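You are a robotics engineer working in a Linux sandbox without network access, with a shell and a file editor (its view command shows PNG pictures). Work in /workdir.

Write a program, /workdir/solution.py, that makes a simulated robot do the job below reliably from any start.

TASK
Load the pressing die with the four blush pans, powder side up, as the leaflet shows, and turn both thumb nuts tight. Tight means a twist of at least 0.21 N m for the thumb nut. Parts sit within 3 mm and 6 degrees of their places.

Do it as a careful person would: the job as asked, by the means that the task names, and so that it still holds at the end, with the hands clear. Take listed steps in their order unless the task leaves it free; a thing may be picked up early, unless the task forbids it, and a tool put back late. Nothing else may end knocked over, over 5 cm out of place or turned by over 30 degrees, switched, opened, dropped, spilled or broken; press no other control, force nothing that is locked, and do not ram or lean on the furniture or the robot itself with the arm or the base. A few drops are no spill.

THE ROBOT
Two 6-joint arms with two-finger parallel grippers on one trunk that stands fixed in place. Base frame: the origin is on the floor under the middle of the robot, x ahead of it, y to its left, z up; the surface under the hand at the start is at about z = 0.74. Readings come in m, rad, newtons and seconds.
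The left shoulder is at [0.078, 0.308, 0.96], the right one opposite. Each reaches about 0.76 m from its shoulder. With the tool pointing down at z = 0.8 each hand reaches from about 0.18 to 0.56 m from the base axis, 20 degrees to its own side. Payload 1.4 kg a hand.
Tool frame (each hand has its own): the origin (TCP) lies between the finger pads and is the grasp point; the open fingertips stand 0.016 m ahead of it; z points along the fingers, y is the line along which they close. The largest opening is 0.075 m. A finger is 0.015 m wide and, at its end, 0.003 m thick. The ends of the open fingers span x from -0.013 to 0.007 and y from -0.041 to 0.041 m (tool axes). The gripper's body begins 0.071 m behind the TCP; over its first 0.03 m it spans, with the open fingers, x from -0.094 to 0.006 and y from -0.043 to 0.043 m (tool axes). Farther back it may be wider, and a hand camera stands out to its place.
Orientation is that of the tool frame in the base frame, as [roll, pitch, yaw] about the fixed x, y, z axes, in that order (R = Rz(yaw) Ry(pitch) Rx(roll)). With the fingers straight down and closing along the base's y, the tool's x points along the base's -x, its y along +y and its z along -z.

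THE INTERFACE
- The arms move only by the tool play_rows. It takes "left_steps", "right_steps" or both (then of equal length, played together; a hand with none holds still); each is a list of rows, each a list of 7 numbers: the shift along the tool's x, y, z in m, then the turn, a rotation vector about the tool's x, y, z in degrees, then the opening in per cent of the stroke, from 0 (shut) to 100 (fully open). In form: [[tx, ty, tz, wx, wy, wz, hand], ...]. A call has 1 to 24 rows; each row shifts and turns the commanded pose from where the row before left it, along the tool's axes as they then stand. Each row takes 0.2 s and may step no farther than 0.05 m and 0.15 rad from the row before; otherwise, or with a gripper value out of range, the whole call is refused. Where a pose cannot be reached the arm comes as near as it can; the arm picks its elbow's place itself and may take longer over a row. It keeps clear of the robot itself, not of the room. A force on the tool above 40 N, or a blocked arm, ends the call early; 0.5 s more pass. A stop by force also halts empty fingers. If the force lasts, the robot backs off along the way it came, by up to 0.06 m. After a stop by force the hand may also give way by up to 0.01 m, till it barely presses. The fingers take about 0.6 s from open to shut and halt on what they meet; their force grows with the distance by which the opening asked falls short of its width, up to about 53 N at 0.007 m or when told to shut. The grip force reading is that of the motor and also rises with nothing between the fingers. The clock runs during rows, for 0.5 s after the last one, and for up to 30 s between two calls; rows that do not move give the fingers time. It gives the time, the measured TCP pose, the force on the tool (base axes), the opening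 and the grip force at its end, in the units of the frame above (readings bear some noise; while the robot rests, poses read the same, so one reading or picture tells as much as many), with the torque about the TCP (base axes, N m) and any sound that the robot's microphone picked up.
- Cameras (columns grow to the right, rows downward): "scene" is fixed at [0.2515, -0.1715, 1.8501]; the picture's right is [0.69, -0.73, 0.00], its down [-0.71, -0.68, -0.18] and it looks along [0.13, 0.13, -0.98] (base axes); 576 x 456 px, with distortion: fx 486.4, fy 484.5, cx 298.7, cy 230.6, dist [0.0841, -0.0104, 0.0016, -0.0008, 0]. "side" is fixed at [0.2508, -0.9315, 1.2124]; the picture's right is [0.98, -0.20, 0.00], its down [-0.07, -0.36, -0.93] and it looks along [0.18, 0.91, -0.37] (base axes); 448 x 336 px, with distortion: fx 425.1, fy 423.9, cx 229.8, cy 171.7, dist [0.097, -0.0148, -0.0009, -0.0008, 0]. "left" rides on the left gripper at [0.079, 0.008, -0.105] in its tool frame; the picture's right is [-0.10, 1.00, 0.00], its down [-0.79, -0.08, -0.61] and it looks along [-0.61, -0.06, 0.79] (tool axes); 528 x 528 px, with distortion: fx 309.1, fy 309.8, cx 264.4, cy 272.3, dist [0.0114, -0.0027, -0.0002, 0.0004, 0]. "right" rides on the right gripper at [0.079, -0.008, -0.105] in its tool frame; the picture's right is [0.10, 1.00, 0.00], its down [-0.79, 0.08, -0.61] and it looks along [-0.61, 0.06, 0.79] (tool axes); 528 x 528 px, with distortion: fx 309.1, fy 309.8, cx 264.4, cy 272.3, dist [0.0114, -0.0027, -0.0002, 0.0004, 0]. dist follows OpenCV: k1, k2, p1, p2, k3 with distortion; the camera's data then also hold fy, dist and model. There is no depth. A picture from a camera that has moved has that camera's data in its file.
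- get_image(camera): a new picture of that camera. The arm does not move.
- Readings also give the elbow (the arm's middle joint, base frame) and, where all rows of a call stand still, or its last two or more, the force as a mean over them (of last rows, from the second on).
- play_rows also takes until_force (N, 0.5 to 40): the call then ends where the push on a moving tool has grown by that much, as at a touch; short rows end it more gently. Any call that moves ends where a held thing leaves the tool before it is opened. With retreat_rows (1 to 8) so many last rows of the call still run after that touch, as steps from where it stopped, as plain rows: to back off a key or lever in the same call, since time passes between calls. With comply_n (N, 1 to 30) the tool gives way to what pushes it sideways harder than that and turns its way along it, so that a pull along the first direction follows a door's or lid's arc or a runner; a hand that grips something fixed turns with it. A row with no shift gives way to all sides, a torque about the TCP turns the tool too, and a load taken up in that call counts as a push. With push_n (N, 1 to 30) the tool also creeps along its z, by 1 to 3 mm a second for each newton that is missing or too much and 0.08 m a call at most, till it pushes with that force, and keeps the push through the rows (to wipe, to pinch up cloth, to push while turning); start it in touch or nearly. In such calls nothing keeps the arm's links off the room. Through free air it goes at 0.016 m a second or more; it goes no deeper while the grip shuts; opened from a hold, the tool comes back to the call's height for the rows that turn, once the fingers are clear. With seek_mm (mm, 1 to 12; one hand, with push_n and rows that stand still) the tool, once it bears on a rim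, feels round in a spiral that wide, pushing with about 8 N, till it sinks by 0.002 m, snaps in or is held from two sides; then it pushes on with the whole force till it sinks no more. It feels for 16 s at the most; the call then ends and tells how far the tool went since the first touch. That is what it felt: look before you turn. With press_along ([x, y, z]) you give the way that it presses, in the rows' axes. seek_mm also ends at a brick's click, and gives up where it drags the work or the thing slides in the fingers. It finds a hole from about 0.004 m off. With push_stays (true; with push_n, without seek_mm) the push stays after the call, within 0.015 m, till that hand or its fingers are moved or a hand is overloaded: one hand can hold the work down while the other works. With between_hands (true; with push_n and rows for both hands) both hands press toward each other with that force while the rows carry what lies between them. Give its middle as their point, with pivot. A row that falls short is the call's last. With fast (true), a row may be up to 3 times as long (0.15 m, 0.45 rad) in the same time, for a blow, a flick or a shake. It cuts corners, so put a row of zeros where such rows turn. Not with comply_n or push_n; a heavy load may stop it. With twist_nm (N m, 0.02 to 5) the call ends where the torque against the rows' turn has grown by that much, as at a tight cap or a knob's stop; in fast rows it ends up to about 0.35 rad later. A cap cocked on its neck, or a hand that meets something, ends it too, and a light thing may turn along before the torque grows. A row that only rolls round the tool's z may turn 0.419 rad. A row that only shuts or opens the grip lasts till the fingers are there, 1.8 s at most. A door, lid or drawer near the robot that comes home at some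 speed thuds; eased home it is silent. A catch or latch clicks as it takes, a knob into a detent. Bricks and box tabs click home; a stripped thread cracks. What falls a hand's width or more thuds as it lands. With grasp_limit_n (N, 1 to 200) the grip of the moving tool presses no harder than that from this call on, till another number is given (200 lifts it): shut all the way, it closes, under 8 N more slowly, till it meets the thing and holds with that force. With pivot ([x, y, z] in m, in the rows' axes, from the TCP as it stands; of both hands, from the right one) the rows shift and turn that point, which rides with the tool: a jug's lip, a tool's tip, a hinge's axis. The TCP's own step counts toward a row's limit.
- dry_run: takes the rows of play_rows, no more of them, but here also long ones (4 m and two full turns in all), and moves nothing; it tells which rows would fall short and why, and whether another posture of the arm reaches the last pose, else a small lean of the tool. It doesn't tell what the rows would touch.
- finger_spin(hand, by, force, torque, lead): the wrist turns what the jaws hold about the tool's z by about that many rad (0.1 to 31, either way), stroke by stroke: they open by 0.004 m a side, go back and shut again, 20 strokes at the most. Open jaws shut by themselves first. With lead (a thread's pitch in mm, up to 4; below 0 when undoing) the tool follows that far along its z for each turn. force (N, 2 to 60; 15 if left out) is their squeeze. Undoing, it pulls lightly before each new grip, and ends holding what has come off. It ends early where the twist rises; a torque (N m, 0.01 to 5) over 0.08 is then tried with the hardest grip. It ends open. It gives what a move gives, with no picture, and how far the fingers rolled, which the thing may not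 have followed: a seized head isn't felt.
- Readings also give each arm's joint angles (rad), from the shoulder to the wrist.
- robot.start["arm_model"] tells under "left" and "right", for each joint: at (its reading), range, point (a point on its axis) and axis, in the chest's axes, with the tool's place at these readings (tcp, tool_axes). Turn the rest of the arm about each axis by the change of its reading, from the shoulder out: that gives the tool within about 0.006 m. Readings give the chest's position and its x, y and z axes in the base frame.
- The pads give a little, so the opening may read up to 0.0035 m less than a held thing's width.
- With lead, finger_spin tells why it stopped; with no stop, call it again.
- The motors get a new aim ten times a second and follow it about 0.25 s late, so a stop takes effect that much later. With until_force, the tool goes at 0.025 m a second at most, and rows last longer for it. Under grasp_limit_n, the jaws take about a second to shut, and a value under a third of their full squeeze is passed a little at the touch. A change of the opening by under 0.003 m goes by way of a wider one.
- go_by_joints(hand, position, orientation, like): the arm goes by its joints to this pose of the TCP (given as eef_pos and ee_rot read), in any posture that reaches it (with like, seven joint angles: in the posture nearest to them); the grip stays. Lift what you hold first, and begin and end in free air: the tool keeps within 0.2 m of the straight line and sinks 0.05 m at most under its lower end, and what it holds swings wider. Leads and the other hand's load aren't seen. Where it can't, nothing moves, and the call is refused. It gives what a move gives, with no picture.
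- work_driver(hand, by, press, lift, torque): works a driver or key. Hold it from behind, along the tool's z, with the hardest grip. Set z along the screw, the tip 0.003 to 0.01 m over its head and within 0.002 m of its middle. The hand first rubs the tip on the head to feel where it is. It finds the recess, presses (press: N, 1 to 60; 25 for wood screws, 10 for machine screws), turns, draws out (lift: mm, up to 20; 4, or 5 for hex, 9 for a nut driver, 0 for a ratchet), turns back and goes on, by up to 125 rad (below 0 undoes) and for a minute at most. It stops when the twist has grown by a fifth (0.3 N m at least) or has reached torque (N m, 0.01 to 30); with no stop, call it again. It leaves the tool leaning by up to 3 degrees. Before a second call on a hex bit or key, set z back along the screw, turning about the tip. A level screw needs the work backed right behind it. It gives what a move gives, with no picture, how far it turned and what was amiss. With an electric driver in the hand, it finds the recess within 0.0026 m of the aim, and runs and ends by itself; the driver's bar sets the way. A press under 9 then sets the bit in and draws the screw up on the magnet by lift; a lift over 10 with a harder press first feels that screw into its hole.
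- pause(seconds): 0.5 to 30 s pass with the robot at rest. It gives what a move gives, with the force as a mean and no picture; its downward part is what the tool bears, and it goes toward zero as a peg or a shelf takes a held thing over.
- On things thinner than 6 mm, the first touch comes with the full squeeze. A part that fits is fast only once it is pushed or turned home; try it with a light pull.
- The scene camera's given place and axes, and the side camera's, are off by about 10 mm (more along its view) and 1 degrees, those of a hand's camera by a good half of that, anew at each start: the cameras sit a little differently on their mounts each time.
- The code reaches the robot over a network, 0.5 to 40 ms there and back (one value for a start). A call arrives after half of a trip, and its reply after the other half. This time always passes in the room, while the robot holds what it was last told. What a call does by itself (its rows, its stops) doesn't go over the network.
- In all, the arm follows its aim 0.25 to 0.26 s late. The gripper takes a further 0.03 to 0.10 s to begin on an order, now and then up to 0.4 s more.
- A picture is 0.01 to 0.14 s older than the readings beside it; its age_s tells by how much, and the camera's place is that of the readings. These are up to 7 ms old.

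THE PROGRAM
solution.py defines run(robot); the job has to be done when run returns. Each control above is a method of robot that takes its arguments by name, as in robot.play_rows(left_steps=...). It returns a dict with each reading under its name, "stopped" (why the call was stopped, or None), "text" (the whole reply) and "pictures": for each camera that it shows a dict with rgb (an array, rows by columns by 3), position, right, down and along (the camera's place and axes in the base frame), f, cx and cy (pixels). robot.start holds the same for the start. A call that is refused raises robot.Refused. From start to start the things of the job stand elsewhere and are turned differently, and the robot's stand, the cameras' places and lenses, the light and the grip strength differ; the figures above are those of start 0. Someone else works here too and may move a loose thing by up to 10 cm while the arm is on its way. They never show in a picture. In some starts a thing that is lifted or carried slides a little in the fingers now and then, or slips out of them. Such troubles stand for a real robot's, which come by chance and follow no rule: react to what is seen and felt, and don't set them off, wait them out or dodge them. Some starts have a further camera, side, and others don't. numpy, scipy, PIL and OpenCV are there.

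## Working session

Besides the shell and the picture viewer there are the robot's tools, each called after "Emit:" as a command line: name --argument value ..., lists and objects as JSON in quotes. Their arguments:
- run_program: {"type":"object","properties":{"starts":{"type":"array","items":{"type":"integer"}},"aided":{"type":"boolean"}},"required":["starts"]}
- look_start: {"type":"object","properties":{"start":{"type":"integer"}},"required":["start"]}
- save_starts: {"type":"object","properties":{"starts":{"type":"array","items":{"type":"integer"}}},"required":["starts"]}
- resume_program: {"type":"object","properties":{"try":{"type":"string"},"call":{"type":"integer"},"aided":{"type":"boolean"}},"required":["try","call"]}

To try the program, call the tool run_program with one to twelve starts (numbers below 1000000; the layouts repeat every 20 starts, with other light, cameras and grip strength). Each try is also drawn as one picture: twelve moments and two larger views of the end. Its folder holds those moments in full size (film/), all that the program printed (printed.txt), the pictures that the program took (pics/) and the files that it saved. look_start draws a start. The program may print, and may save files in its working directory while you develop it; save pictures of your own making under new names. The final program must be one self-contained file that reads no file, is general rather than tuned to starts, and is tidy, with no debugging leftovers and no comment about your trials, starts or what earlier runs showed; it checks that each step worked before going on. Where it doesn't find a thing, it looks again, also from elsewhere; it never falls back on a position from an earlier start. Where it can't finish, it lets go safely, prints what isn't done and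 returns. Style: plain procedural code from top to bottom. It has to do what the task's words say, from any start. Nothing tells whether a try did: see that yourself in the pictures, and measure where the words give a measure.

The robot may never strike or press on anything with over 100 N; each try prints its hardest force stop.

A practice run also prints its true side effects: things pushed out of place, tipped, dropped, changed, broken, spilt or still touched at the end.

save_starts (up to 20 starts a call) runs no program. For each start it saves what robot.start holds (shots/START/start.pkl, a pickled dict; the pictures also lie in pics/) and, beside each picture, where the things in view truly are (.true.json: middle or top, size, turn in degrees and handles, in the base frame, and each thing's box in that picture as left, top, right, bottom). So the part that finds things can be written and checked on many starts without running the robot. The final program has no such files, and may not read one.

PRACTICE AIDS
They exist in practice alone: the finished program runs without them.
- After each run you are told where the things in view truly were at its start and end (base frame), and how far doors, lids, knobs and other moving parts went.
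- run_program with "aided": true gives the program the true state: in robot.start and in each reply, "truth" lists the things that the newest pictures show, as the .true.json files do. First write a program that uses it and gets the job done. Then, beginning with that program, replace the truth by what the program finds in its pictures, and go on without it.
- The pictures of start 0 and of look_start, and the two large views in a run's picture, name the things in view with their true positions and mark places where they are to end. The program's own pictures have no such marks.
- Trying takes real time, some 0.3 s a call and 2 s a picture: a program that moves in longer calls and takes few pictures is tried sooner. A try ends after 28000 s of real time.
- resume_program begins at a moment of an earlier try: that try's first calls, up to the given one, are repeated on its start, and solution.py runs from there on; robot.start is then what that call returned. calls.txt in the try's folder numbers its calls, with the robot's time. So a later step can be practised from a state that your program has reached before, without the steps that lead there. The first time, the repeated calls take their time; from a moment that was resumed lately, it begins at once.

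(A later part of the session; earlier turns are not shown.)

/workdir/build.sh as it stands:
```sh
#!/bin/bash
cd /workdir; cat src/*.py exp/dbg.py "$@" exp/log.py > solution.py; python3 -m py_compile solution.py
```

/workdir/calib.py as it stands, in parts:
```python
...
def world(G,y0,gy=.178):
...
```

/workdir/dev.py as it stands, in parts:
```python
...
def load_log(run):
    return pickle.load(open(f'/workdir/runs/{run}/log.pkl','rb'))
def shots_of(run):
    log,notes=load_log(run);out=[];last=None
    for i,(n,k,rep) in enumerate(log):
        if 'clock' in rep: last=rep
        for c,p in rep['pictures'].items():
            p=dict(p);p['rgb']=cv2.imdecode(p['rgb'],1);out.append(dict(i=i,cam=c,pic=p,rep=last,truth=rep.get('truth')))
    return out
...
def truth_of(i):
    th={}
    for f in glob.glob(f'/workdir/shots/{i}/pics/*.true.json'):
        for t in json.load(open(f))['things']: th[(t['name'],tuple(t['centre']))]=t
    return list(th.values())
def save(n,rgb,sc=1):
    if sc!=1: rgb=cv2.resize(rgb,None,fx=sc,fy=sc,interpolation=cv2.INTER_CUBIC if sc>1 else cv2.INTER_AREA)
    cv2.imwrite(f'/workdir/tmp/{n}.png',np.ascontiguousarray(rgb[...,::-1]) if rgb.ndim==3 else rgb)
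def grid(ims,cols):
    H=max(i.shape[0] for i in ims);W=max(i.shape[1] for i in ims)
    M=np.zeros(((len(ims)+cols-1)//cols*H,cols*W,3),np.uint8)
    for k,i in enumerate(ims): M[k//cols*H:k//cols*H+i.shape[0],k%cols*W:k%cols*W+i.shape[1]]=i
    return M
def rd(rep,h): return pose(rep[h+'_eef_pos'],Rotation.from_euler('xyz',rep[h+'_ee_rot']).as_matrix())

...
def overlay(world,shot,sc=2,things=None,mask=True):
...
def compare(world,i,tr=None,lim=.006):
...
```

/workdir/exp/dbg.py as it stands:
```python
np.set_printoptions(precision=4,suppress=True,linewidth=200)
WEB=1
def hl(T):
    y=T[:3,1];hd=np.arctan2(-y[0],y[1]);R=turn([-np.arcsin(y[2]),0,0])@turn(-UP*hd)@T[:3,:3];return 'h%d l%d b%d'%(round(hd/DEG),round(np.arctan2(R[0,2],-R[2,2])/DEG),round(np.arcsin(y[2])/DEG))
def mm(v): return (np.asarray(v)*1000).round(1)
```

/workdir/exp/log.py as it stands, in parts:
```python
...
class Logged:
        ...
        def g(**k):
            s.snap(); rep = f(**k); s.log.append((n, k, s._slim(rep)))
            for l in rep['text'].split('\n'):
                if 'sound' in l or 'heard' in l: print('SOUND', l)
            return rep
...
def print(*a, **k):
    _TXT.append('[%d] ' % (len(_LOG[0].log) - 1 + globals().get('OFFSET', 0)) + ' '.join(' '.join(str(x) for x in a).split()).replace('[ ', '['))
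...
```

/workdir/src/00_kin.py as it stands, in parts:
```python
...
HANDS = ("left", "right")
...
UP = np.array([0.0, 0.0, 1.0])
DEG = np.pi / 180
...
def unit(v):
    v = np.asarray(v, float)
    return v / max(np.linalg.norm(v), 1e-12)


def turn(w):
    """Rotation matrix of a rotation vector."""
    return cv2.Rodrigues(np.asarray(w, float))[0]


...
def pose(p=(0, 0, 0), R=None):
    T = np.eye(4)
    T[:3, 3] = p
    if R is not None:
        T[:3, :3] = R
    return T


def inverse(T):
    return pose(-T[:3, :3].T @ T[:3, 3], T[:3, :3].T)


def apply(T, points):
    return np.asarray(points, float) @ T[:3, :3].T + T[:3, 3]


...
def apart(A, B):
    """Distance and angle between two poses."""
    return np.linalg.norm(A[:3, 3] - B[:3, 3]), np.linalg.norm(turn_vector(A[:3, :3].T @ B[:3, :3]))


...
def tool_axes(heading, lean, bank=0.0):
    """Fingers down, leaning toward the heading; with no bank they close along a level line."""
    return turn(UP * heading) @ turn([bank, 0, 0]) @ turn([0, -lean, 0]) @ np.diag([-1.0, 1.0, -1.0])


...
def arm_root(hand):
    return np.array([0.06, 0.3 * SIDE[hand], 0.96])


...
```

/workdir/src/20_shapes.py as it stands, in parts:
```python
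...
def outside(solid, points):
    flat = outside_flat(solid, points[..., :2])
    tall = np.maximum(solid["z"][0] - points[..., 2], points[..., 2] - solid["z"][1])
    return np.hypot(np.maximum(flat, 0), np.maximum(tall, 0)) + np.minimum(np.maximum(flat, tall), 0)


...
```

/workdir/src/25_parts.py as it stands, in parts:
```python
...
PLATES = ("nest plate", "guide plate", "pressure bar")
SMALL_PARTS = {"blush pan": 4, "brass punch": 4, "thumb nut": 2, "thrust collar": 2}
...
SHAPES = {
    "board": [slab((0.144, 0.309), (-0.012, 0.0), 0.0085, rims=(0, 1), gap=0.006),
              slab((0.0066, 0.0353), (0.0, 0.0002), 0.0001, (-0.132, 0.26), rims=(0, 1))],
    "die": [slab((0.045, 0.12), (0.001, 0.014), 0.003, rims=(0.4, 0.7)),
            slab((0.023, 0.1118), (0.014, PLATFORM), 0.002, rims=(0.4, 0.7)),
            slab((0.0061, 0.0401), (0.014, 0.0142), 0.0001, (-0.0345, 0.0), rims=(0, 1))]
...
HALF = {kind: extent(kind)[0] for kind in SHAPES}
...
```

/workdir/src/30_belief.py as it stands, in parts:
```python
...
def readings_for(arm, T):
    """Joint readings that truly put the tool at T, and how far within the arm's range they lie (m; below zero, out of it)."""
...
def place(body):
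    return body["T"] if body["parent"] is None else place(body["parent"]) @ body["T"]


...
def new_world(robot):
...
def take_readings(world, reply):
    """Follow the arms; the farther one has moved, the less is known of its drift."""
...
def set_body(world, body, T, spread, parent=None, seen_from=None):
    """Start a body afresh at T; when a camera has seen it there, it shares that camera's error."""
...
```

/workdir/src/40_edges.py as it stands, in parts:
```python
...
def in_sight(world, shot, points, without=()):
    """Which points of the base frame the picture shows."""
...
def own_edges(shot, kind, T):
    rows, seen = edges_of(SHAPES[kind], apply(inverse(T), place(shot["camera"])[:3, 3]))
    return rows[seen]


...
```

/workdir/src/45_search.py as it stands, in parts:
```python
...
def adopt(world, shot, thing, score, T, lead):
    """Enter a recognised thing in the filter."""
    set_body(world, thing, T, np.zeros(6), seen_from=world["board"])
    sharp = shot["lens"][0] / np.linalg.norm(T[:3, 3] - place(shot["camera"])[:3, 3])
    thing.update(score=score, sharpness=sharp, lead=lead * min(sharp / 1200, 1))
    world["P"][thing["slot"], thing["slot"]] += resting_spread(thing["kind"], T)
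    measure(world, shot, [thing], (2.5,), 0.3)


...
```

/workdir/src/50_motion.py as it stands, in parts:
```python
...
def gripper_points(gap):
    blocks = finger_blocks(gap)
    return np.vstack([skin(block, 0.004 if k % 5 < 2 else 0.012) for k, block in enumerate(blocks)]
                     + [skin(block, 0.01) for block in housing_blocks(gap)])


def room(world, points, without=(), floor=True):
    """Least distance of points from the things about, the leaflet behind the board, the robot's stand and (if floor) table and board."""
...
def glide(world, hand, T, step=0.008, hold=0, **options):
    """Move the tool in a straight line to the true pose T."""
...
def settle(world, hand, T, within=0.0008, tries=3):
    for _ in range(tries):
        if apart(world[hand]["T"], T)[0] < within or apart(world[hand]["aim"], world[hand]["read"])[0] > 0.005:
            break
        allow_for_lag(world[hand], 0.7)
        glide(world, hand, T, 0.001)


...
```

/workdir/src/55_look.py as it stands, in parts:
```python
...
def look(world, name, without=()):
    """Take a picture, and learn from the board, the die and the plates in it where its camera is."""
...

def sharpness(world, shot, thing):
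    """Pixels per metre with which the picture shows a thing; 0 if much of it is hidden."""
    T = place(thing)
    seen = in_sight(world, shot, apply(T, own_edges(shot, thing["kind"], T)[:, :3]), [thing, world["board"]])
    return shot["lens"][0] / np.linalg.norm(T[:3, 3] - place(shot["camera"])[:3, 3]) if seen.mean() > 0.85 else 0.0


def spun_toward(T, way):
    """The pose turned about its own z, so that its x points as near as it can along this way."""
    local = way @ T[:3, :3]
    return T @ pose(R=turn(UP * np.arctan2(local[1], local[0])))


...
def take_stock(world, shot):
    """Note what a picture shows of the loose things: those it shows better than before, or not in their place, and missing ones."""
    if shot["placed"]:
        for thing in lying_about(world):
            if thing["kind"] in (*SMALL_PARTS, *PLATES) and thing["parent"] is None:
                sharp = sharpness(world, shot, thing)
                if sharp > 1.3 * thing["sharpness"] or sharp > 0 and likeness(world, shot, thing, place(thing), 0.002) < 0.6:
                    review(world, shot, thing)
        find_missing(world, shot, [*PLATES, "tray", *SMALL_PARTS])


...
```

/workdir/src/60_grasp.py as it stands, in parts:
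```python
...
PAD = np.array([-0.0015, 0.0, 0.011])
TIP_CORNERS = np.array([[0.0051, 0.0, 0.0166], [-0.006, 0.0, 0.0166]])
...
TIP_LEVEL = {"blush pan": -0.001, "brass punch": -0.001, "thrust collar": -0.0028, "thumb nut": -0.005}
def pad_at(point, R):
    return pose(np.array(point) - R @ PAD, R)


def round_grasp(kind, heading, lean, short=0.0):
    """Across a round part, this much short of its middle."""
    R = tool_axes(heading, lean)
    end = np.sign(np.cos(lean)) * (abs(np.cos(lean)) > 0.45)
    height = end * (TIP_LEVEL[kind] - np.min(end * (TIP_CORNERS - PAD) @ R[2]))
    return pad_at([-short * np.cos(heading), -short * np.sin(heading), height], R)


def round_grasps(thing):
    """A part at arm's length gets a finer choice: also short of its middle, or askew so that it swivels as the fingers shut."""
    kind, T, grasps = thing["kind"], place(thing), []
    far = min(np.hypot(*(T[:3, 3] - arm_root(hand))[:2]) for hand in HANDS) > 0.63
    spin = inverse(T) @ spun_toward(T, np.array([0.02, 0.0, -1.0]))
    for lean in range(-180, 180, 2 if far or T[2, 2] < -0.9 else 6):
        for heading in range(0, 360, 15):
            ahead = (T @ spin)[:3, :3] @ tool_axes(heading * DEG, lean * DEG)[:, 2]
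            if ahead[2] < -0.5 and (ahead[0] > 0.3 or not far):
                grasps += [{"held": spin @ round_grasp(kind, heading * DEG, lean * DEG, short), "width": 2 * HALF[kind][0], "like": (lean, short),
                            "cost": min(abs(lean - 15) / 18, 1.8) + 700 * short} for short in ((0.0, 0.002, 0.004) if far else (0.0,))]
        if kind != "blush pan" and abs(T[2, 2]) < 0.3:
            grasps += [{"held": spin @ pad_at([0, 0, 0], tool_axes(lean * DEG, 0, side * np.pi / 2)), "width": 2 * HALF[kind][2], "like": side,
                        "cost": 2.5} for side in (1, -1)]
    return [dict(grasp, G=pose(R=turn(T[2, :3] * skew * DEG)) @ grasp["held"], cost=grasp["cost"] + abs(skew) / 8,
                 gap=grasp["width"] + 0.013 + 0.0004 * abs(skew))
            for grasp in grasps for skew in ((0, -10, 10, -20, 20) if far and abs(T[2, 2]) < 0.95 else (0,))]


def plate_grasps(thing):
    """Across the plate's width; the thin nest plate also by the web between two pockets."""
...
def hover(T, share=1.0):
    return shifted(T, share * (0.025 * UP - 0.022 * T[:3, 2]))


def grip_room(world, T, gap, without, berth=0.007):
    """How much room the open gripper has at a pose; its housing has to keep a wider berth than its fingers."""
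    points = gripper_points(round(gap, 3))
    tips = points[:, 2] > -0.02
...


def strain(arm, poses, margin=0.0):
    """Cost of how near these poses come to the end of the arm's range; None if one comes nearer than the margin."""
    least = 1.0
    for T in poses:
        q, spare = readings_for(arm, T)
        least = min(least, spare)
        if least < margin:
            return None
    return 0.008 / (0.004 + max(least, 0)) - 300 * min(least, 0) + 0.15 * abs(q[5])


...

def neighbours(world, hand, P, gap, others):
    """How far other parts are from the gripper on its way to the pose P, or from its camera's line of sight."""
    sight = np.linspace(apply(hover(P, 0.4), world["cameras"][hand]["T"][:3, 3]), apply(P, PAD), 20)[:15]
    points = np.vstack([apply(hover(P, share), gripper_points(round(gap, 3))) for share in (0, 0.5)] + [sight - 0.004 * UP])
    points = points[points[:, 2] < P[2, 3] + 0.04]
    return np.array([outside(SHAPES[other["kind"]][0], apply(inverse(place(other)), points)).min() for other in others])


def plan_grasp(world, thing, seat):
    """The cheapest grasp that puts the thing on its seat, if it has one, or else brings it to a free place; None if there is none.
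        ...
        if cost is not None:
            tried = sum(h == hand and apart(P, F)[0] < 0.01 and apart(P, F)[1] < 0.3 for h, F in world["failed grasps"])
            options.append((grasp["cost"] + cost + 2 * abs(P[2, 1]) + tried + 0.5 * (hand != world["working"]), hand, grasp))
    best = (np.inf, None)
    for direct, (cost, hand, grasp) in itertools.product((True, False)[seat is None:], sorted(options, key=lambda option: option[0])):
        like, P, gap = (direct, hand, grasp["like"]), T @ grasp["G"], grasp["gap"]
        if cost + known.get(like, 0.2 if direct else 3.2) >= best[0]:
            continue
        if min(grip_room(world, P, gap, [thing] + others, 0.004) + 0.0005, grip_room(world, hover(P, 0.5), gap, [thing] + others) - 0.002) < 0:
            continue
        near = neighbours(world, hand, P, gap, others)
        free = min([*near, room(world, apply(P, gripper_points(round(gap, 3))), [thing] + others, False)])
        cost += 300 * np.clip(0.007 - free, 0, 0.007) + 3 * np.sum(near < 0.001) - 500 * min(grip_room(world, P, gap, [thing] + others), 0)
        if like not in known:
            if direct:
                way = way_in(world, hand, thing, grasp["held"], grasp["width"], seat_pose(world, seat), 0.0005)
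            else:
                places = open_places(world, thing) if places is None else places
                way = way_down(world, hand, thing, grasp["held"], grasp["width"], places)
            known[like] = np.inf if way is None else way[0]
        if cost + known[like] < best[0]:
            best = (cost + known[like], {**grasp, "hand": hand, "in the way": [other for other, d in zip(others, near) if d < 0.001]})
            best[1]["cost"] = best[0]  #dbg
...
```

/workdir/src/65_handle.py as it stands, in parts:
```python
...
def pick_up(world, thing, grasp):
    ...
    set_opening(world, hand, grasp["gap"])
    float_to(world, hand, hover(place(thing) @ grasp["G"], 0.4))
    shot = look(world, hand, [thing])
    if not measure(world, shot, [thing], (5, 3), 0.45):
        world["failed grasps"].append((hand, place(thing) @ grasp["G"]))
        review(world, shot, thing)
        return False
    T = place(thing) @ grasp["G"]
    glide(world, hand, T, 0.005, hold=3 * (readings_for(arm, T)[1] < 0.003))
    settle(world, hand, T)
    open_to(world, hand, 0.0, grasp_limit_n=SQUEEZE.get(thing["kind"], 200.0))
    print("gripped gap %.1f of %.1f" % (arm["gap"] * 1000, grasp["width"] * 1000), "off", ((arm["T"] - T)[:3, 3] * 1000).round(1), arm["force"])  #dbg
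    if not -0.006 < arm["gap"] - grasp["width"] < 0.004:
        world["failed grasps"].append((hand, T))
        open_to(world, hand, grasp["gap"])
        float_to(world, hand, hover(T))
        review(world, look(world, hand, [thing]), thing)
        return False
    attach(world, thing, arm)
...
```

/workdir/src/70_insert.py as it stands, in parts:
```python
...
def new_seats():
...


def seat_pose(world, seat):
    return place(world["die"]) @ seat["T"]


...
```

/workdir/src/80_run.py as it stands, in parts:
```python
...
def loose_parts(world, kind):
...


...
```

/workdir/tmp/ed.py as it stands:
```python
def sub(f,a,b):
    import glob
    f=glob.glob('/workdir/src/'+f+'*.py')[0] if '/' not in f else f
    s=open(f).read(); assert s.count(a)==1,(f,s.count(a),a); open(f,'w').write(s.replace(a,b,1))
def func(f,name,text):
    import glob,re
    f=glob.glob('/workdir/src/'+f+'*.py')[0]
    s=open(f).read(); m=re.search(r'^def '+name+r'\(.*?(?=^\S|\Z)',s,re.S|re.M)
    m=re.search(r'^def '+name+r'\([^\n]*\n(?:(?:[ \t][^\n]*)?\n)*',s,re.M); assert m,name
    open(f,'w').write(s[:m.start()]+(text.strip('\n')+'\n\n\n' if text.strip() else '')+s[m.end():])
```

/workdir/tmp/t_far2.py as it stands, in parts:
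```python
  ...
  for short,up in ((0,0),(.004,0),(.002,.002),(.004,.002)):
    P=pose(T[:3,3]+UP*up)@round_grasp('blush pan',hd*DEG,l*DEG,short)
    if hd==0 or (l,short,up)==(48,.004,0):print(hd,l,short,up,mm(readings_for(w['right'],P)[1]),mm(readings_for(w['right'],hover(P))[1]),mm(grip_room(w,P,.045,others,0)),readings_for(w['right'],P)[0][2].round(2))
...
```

```bash
cd /workdir && cat tmp/t_survey.py; ls runs; for r in runs/*; do [ -f $r/log.pkl ] && echo -n "$(basename $r):$(wc -l < $r/calls.txt) "; done
```

```text
exec(open('/workdir/dev.py').read())
_p=print
if len(sys.argv)>2: print=lambda *a:0
class R(Fake):
    def get_image(s,camera): return {'pictures':{camera:s.pic}}
for i in map(int,sys.argv[1:]):
    ss=[s for s in shots_of('008_start%d'%i) if s['i']>0];st=start_of(i);r=R(st);t0=time.time();w=new_world(r);ims=[];pl=''
    for s in ss:
        take_readings(w,s['rep']);r.pic=s['pic'];sh=look(w,s['cam']);pl+=' %d/%d/%d'%(10*(w.get(s['cam'],{}).get('match') or 0),10*(w['board'].get('match') or 0),10*(w['die'].get('match') or 0));take_stock(w,sh);ims.append(overlay(w,sh,1))
        if 0: _p(i,'scene',compare(w,i,lim=.013))
    _p(i,pl,'%.0fs'%(time.time()-t0),compare(w,i,lim=.003),[(b['kind'][-5:],round(float(b['score']),2)) for b in w['things'] if b.get('score',9)<1.2])
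    _p('   ',[(twist_of(inverse(pose([x,Y0.get(i%20,.04)+y,z],turn(UP*a*DEG)))@to_truth(w,i)@place(w[k]))*1000).round(1).tolist() for k,x,y,z,a in(('die',.545,0,.752,0),('nest plate',.55,.262,.763,90))])
    save('s%d'%i,grid(ims,4))
    w['robot']=None;pickle.dump(w,open('tmp/w%d.pkl'%i,'wb'))
003_start18
004_start2
005_start2
005_start20
005_start25
006_start2
007_start1
008_start12
008_start13
008_start15
008_start19
008_start2
008_start23
008_start3
008_start5
008_start7
008_start9
009_start10
010_start10
011_start10
012_start10
013_start10
014_start10
015_start10
016_start10
017_start10
018_start10
019_start30
019_start41
019_start44
019_start49
020_start44
021_start41
022_start42
022_start44
022_start47
023_start42
024_start42
025_start42
025_start45
025_start46
025_start47
004_start2:76 005_start2:205 005_start20:201 005_start25:199 006_start2:35 007_start1:53 008_start12:25 008_start13:25 008_start15:25 008_start19:25 008_start2:25 008_start23:25 008_start3:25 008_start5:25 008_start7:25 008_start9:25 009_start10:65 010_start10:92 011_start10:197 012_start10:40 013_start10:85 014_start10:160 015_start10:286 016_start10:473 017_start10:510 018_start10:733 019_start30:797 019_start41:406 019_start44:224 019_start49:751 020_start44:174 021_start41:358 022_start42:143 022_start44:867 022_start47:217 023_start42:2 024_start42:14 025_start42:409 025_start45:1031 025_start46:165 025_start47:1050 
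```

```bash
cd /workdir && cat > tmp/t_survey.py <<'E'
exec(open('/workdir/dev.py').read())
_p=print
if len(sys.argv)>2: print=lambda *a:0
class R(Fake):
    def get_image(s,camera): return {'pictures':{camera:s.pic}}
def play(*a,**k): pass
for run in sys.argv[1:]:
    i=int(run.split('start')[1]);log,_=load_log(run)
    ss=[s for s in shots_of(run) if s['i']>0];n=13 if run>'009' else 99
    out=[]
    for s in ss:
        if out and s['cam']==out[-1]['cam'] and s['cam']!='scene' and apart(rd(s['rep'],s['cam']),rd(out[-1]['rep'],s['cam']))[0]<.003: continue
        out.append(s)
    ss=out[:n]
    st=dict(log[0][2]);r=R(st);t0=time.time();w=new_world(r);ims=[];pl=''
    for s in ss:
        take_readings(w,s['rep']);r.pic=s['pic'];sh=look(w,s['cam']);pl+='.' if sh['placed'] else 'X';take_stock(w,sh);ims.append(overlay(w,sh,1))
    _p(i,pl,'%.0fs'%(time.time()-t0),compare(w,i%20,lim=.004),[(b['kind'][-5:],round(float(b['score']),2)) for b in w['things'] if b.get('score',9)<1.15],'lead',[round(float(b['lead']),2) for b in w['things'] if b['kind'] in SMALL_PARTS and b['kind'][-1]!='r' and b['lead']<.08],flush=True)
    save('s%d'%i,grid(ims,4))
    w['robot']=None;w['seats']=new_seats();pickle.dump(w,open('tmp/w%d.pkl'%i,'wb'))
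E
export OMP_NUM_THREADS=1; (python3 tmp/t_survey.py 008_start{12,13,15,19,2,23,3,5,7} > tmp/o1.txt 2>&1 &  python3 tmp/t_survey.py 008_start9 019_start{30,41,44,49} 025_start{42,45,46,47} > tmp/o2.txt 2>&1; wait); cat tmp/o1.txt tmp/o2.txt | cut -c1-400
```

```text
12 ........... 20s ['thrust collar [0.374, -0.263, 0.745] err [ 0.3 -1.2  0. ] tilt 0/180'] [] lead [0.08]
13 ........... 31s [] [] lead []
15 ........... 18s [] [] lead []
19 ........... 23s [] [] lead []
2 ........... 19s [] [] lead []
23 ........... 21s [] [] lead []
3 ........... 19s [] [] lead [0.07]
5 ........... 28s ['blush pan [0.312, -0.097, 0.745] err [ 1.3 -4.5 -0.2] tilt 0/0'] [] lead []
7 ........... 20s [] [] lead [0.03]
9 ........... 20s [] [] lead []
30 ............. 20s [] [] lead [0.03]
41 ............. 23s [] [] lead []
44 ............. 20s [] [] lead []
49 ............. 17s [] [] lead []
42 ............. 20s [] [] lead []
45 ............. 26s ['MISSING blush pan'] [] lead []
46 ............. 21s [] [] lead []
47 ............. 17s ['brass punch [0.732, -0.226, 0.756] err [ 5.3 -1.2  0.3] tilt 88/90'] [] lead [0.04]
```

```bash
cd /workdir && export OMP_NUM_THREADS=1; python3 tmp/t_survey.py 025_start45 | grep -v "^look" | grep "pan" | cut -c1-120; grep "found blush\|search" runs/025_start45/out.txt | cut -c1-100; python3 - <<'E'
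exec(open('/workdir/dev.py').read())
print([(t['centre'],t.get('tilt')) for t in truth_of(5) if 'pan' in t['name']])
im=cv2.imread('tmp/s45.png');cv2.imwrite('tmp/a.png',cv2.resize(im[:1056],None,fx=.7,fy=.7,interpolation=cv2.INTER_AREA))
E
```

```text
found blush pan 1.61 [ 303. -102.  745.] [-0. -0.  1.]
found blush pan 1.56 [306.  70. 745.] [-0. -0.  1.]
found blush pan 1.55 [261. -10. 745.] [-0.  0.  1.]
found blush pan 1.37 [ 563. -186.  749.] [-0.03 -0.37  0.93]
review blush pan 1.49 [ 567.4 -182.4  749.4] [-0.07 -0.46  0.89] 0.25
review blush pan 1.54 [ 566.4 -182.   749.3] [-0.04 -0.42  0.91] 0.25
review blush pan 1.44 [264.6  -8.7 745. ] [0. 0. 1.] 0.25
review blush pan 1.6 [310.3  70.2 744.9] [0. 0. 1.] 0.25
review blush pan 1.4 [ 306.6 -100.6  745. ] [0. 0. 1.] 0.25
review blush pan 0.55 [ 567.6 -187.1  749.6] [ 0.02 -0.36  0.93] 0.25
45 ............. 25s ['MISSING blush pan'] [] lead []
[3] found blush pan 1.54 [304. -102. 745.] [-0. -0. 1.]
[3] found blush pan 1.45 [307. 72. 745.] [-0. 0. 1.]
[3] found blush pan 1.45 [262. -9. 745.] [-0. 0. 1.]
[3] found blush pan 1.33 [565. -185. 750.] [-0.01 -0.36 0.93]
[126] search blush pan [0.5678 -0.1834 0.752 ]
[129] found blush pan 1.41 [565. -183. 752.] [0.01 -0.51 0.86]
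[598] search thumb nut [0.4864 0.0541 0.752 ]
[([0.27, -0.005, 0.745], 0), ([0.315, 0.073, 0.745], 0), ([0.312, -0.097, 0.745], 0), ([0.568, -0.18, 0.752], 29)]
```

View /workdir/tmp/a.png

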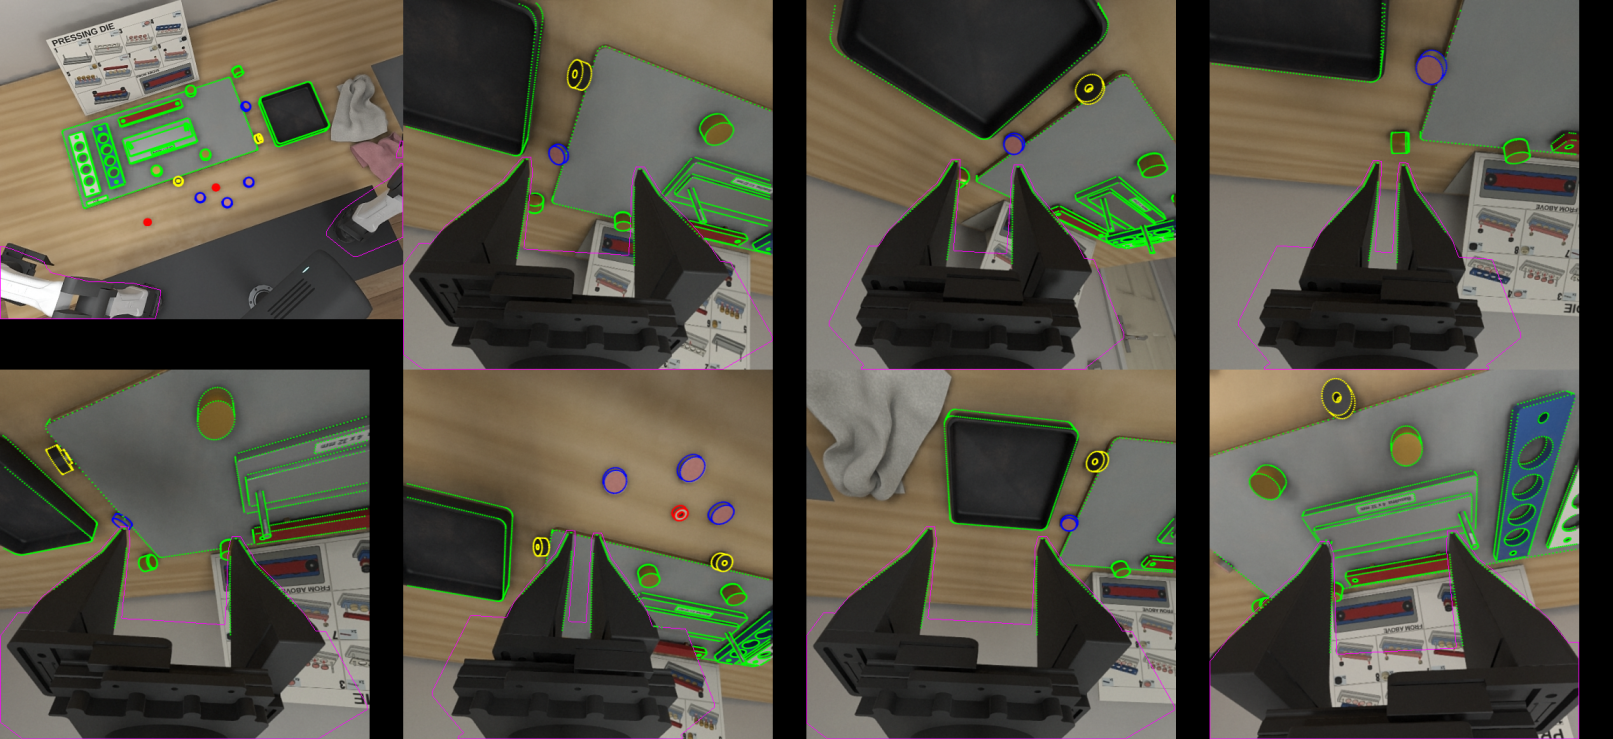

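```bash
cd /workdir && python3 - <<'E'
exec(open('tmp/ed.py').read())
func('55','sharpness','''
def sharpness(world, shot, thing):
    """Pixels per metre with which the picture shows a thing; 0 if much of it is hidden, or a pan's powder."""
    T = place(thing)
    eye = apply(inverse(T), place(shot["camera"])[:3, 3])
    seen = in_sight(world, shot, apply(T, own_edges(shot, thing["kind"], T)[:, :3]), [thing])
    return shot["lens"][0] / np.linalg.norm(eye) if seen.mean() > 0.8 and (thing["kind"] != "blush pan" or unit(eye)[2] > 0.3) else 0.0
''')
sub('55','or sharp > 0 and likeness','or sharp > 700 * (shot["name"] in HANDS) and likeness')
func('60','round_grasp','''
def round_grasp(kind, heading, lean, short=0.0):
    """Across a round part, this much short of its middle."""
    R = tool_axes(heading, lean)
    end = np.sign(np.cos(lean)) * (abs(np.cos(lean)) > 0.45)
    height = end * (TIP_LEVEL[kind] + min(short, 0.001) - np.min(end * (TIP_CORNERS - PAD) @ R[2]))
    return pad_at([-short * np.cos(heading), -short * np.sin(heading), height], R)
''')
func('60','round_grasps','''
def round_grasps(thing):
    """A part at arm's length gets a finer choice: also short of its middle, or askew so that it swivels as the fingers shut."""
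    kind, T, grasps = thing["kind"], place(thing), []
    out = min(((T[:3, 3] - arm_root(hand)) * [1, 1, 0] for hand in HANDS), key=np.linalg.norm)
    far = np.linalg.norm(out) > 0.63
    spin = inverse(T) @ spun_toward(T, out if abs(T[2, 2]) > 0.99 else -UP)
    for lean in range(-180, 180, 2 if far or T[2, 2] < -0.9 else 6):
        for heading in range(0, 360, 15):
            ahead = (T @ spin)[:3, :3] @ tool_axes(heading * DEG, lean * DEG)[:, 2]
            if ahead[2] < -0.5 and (ahead @ unit(out) > 0.4 or not far):
                grasps += [{"held": spin @ round_grasp(kind, heading * DEG, lean * DEG, short), "width": 2 * HALF[kind][0], "like": (lean, short),
                            "cost": min(abs(lean - 15) / 18, 1.8) + 700 * short} for short in ((0.0, 0.002, 0.004) if far else (0.0,))]
        if kind != "blush pan" and abs(T[2, 2]) < 0.3:
            grasps += [{"held": spin @ pad_at([0, 0, 0], tool_axes(lean * DEG, 0, side * np.pi / 2)), "width": 2 * HALF[kind][2], "like": side,
                        "cost": 2.5} for side in (1, -1)]
    return [dict(grasp, G=pose(R=turn(T[2, :3] * skew * DEG)) @ grasp["held"], cost=grasp["cost"] + abs(skew) / 8,
                 gap=grasp["width"] + 0.013 + 0.0004 * abs(skew))
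            for grasp in grasps for skew in ((0, -10, 10, -20, 20) if far and abs(T[2, 2]) < 0.95 else (0,))]
''')
sub('60','return 0.008 / (0.004 + max(least, 0)) - 300 * min(least, 0) + 0.15 * abs(q[5])','return 0.008 / max(least, 0.004) + 400 * max(0.004 - least, 0) + 0.15 * abs(q[5])')
func('60','neighbours','''
def line_of_sight(world, hand, P):
    """Points between the hand's camera, shortly before the pose P, and what it is to grip there."""
    return np.linspace(apply(hover(P, 0.4), world["cameras"][hand]["T"][:3, 3]), apply(P, PAD), 20)[:16] - 0.004 * UP


def neighbours(world, hand, P, gap, others):
    """How far other parts are from the gripper on its way to the pose P, or from its camera's line of sight."""
    points = np.vstack([apply(hover(P, share), gripper_points(round(gap, 3))) for share in (0, 0.5)] + [line_of_sight(world, hand, P)])
    points = points[points[:, 2] < P[2, 3] + 0.04]
    return np.array([outside(SHAPES[other["kind"]][0], apply(inverse(place(other)), points)).min() for other in others])
''')
sub('60','grip_room(world, P, gap, [thing] + others, 0.004) + 0.0005','grip_room(world, P, gap, [thing] + others, 0.002) + 0.0005')
sub('60','''        if like not in known:
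''','''        cost += 2 * (room(world, line_of_sight(world, hand, P), [thing] + others, False) < 0 and thing["kind"] in SMALL_PARTS)
        if like not in known:
''')
sub('65','''    glide(world, hand, T, 0.005, hold=3 * (readings_for(arm, T)[1] < 0.003))
    settle(world, hand, T)
''','''    stretched = readings_for(arm, T)[1] < 0.004
    glide(world, hand, T, 0.003 if stretched else 0.005, hold=3 * stretched)
    if not stretched or arm["T"][2, 3] > T[2, 3] + 0.001:
        settle(world, hand, T)
''')
E
cat > tmp/t_plan.py <<'E'
exec(open('/workdir/dev.py').read())
for i in sys.argv[1:]:
    w=pickle.load(open('tmp/w%s.pkl'%i,'rb'));out=[];t0=time.time()
    for seat in w['seats']:
        ths=loose_parts(w,seat['kind'])
        if not ths: continue
        th=min(ths,key=lambda t:-place(t)[1,3]);g=plan_grasp(w,th,seat);T=place(th)
        if g is None: out.append('%s %s NONE'%(th['kind'],T[:2,3].round(2)))
        elif g['cost']>4.5: out.append('%s %s %s %s c%.1f sp%.0f%s'%(th['kind'].split()[th['kind'] not in PLATES],T[:2,3].round(2),g['hand'][0],hl(T@g['G']),g['cost'],mm(readings_for(w[g['hand']],T@g['G'])[1]),' W'*len(g['in the way'])))
        set_body(w,th,seat_pose(w,seat),[.0004]*6,w['die']);seat['thing']=th
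    print(i,'%.0fs'%(time.time()-t0),'; '.join(out),flush=True)
E
export OMP_NUM_THREADS=1; (python3 tmp/t_plan.py 12 13 15 19 2 23 3 5 7 > tmp/o1.txt 2>&1 &  python3 tmp/t_plan.py 9 30 41 44 49 42 45 46 47 > tmp/o2.txt 2>&1; wait); cat tmp/o1.txt tmp/o2.txt | cut -c1-500
```

```text
12 16s punch [ 0.62 -0.3 ] r h90 l12 b-15 c10.4 sp34; pressure [0.65 0.04] l h-90 l36 b21 c6.6 sp8
13 16s pressure [0.65 0.04] l h-90 l36 b21 c5.7 sp5; nut [0.39 0.14] r h4 l54 b0 c6.6 sp93
15 9s collar [ 0.68 -0.02] r h24 l52 b0 c5.9 sp18
19 14s pressure [0.65 0.04] l h-90 l36 b21 c5.1 sp10; collar [0.39 0.19] l h0 l-12 b0 c10.4 sp95
2 15s pan [ 0.75 -0.22] r h22 l50 b0 c9.0 sp0; punch [ 0.51 -0.25] r h90 l36 b0 c9.0 sp71; pressure [0.65 0.09] l h-90 l36 b21 c5.1 sp10
23 15s punch [ 0.58 -0.31] r h92 l18 b-15 c10.3 sp66; pressure [0.65 0.04] l h-90 l36 b21 c5.3 sp7; collar [0.57 0.36] l h-97 l-1 b0 c10.3 sp23
3 15s punch [ 0.58 -0.31] r h92 l18 b-15 c10.3 sp67; pressure [0.65 0.04] l h-90 l36 b21 c5.3 sp7; collar [0.57 0.36] l h-97 l-1 b0 c10.2 sp23
5 24s pan [ 0.57 -0.18] r h-85 l-7 b0 c4.7 sp25; punch [ 0.7 -0.2] r h9 l40 b0 c10.6 sp24; nut [ 0.44 -0.18] r h78 l27 b0 c5.8 sp174
7 16s punch [ 0.74 -0.22] r h8 l49 b0 c7.3 sp17; pressure [0.65 0.04] l h-90 l36 b21 c4.8 sp11
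9 13s punch [ 0.71 -0.19] r h-1 l45 b0 c6.7 sp23
30 12s 
41 15s pressure [0.65 0.03] l h-90 l42 b21 c6.3 sp7
44 18s pressure [ 0.65 -0.06] r h90 l30 b-21 c4.5 sp12
49 11s punch [ 0.71 -0.19] r h0 l46 b0 c6.6 sp26
42 14s pan [ 0.75 -0.22] r h22 l52 b0 c6.8 sp6; punch [ 0.52 -0.25] r h91 l35 b0 c9.1 sp71; pressure [0.65 0.09] l h-90 l36 b21 c5.0 sp10
45 21s punch [ 0.7 -0.2] r h12 l40 b0 c10.6 sp25; nut [ 0.44 -0.18] r h78 l27 b0 c5.8 sp176
46 21s pan [ 0.75 -0.26] r h3 l50 b0 c18.3 sp-4 W; pressure [ 0.65 -0.01] l h-90 l48 b21 c7.3 sp8
47 16s punch [ 0.74 -0.23] r h3 l49 b0 c7.9 sp14; pressure [0.65 0.04] l h-90 l36 b21 c4.8 sp11
```

```bash
cd /workdir && ./build.sh
```

```text
(no output)
```

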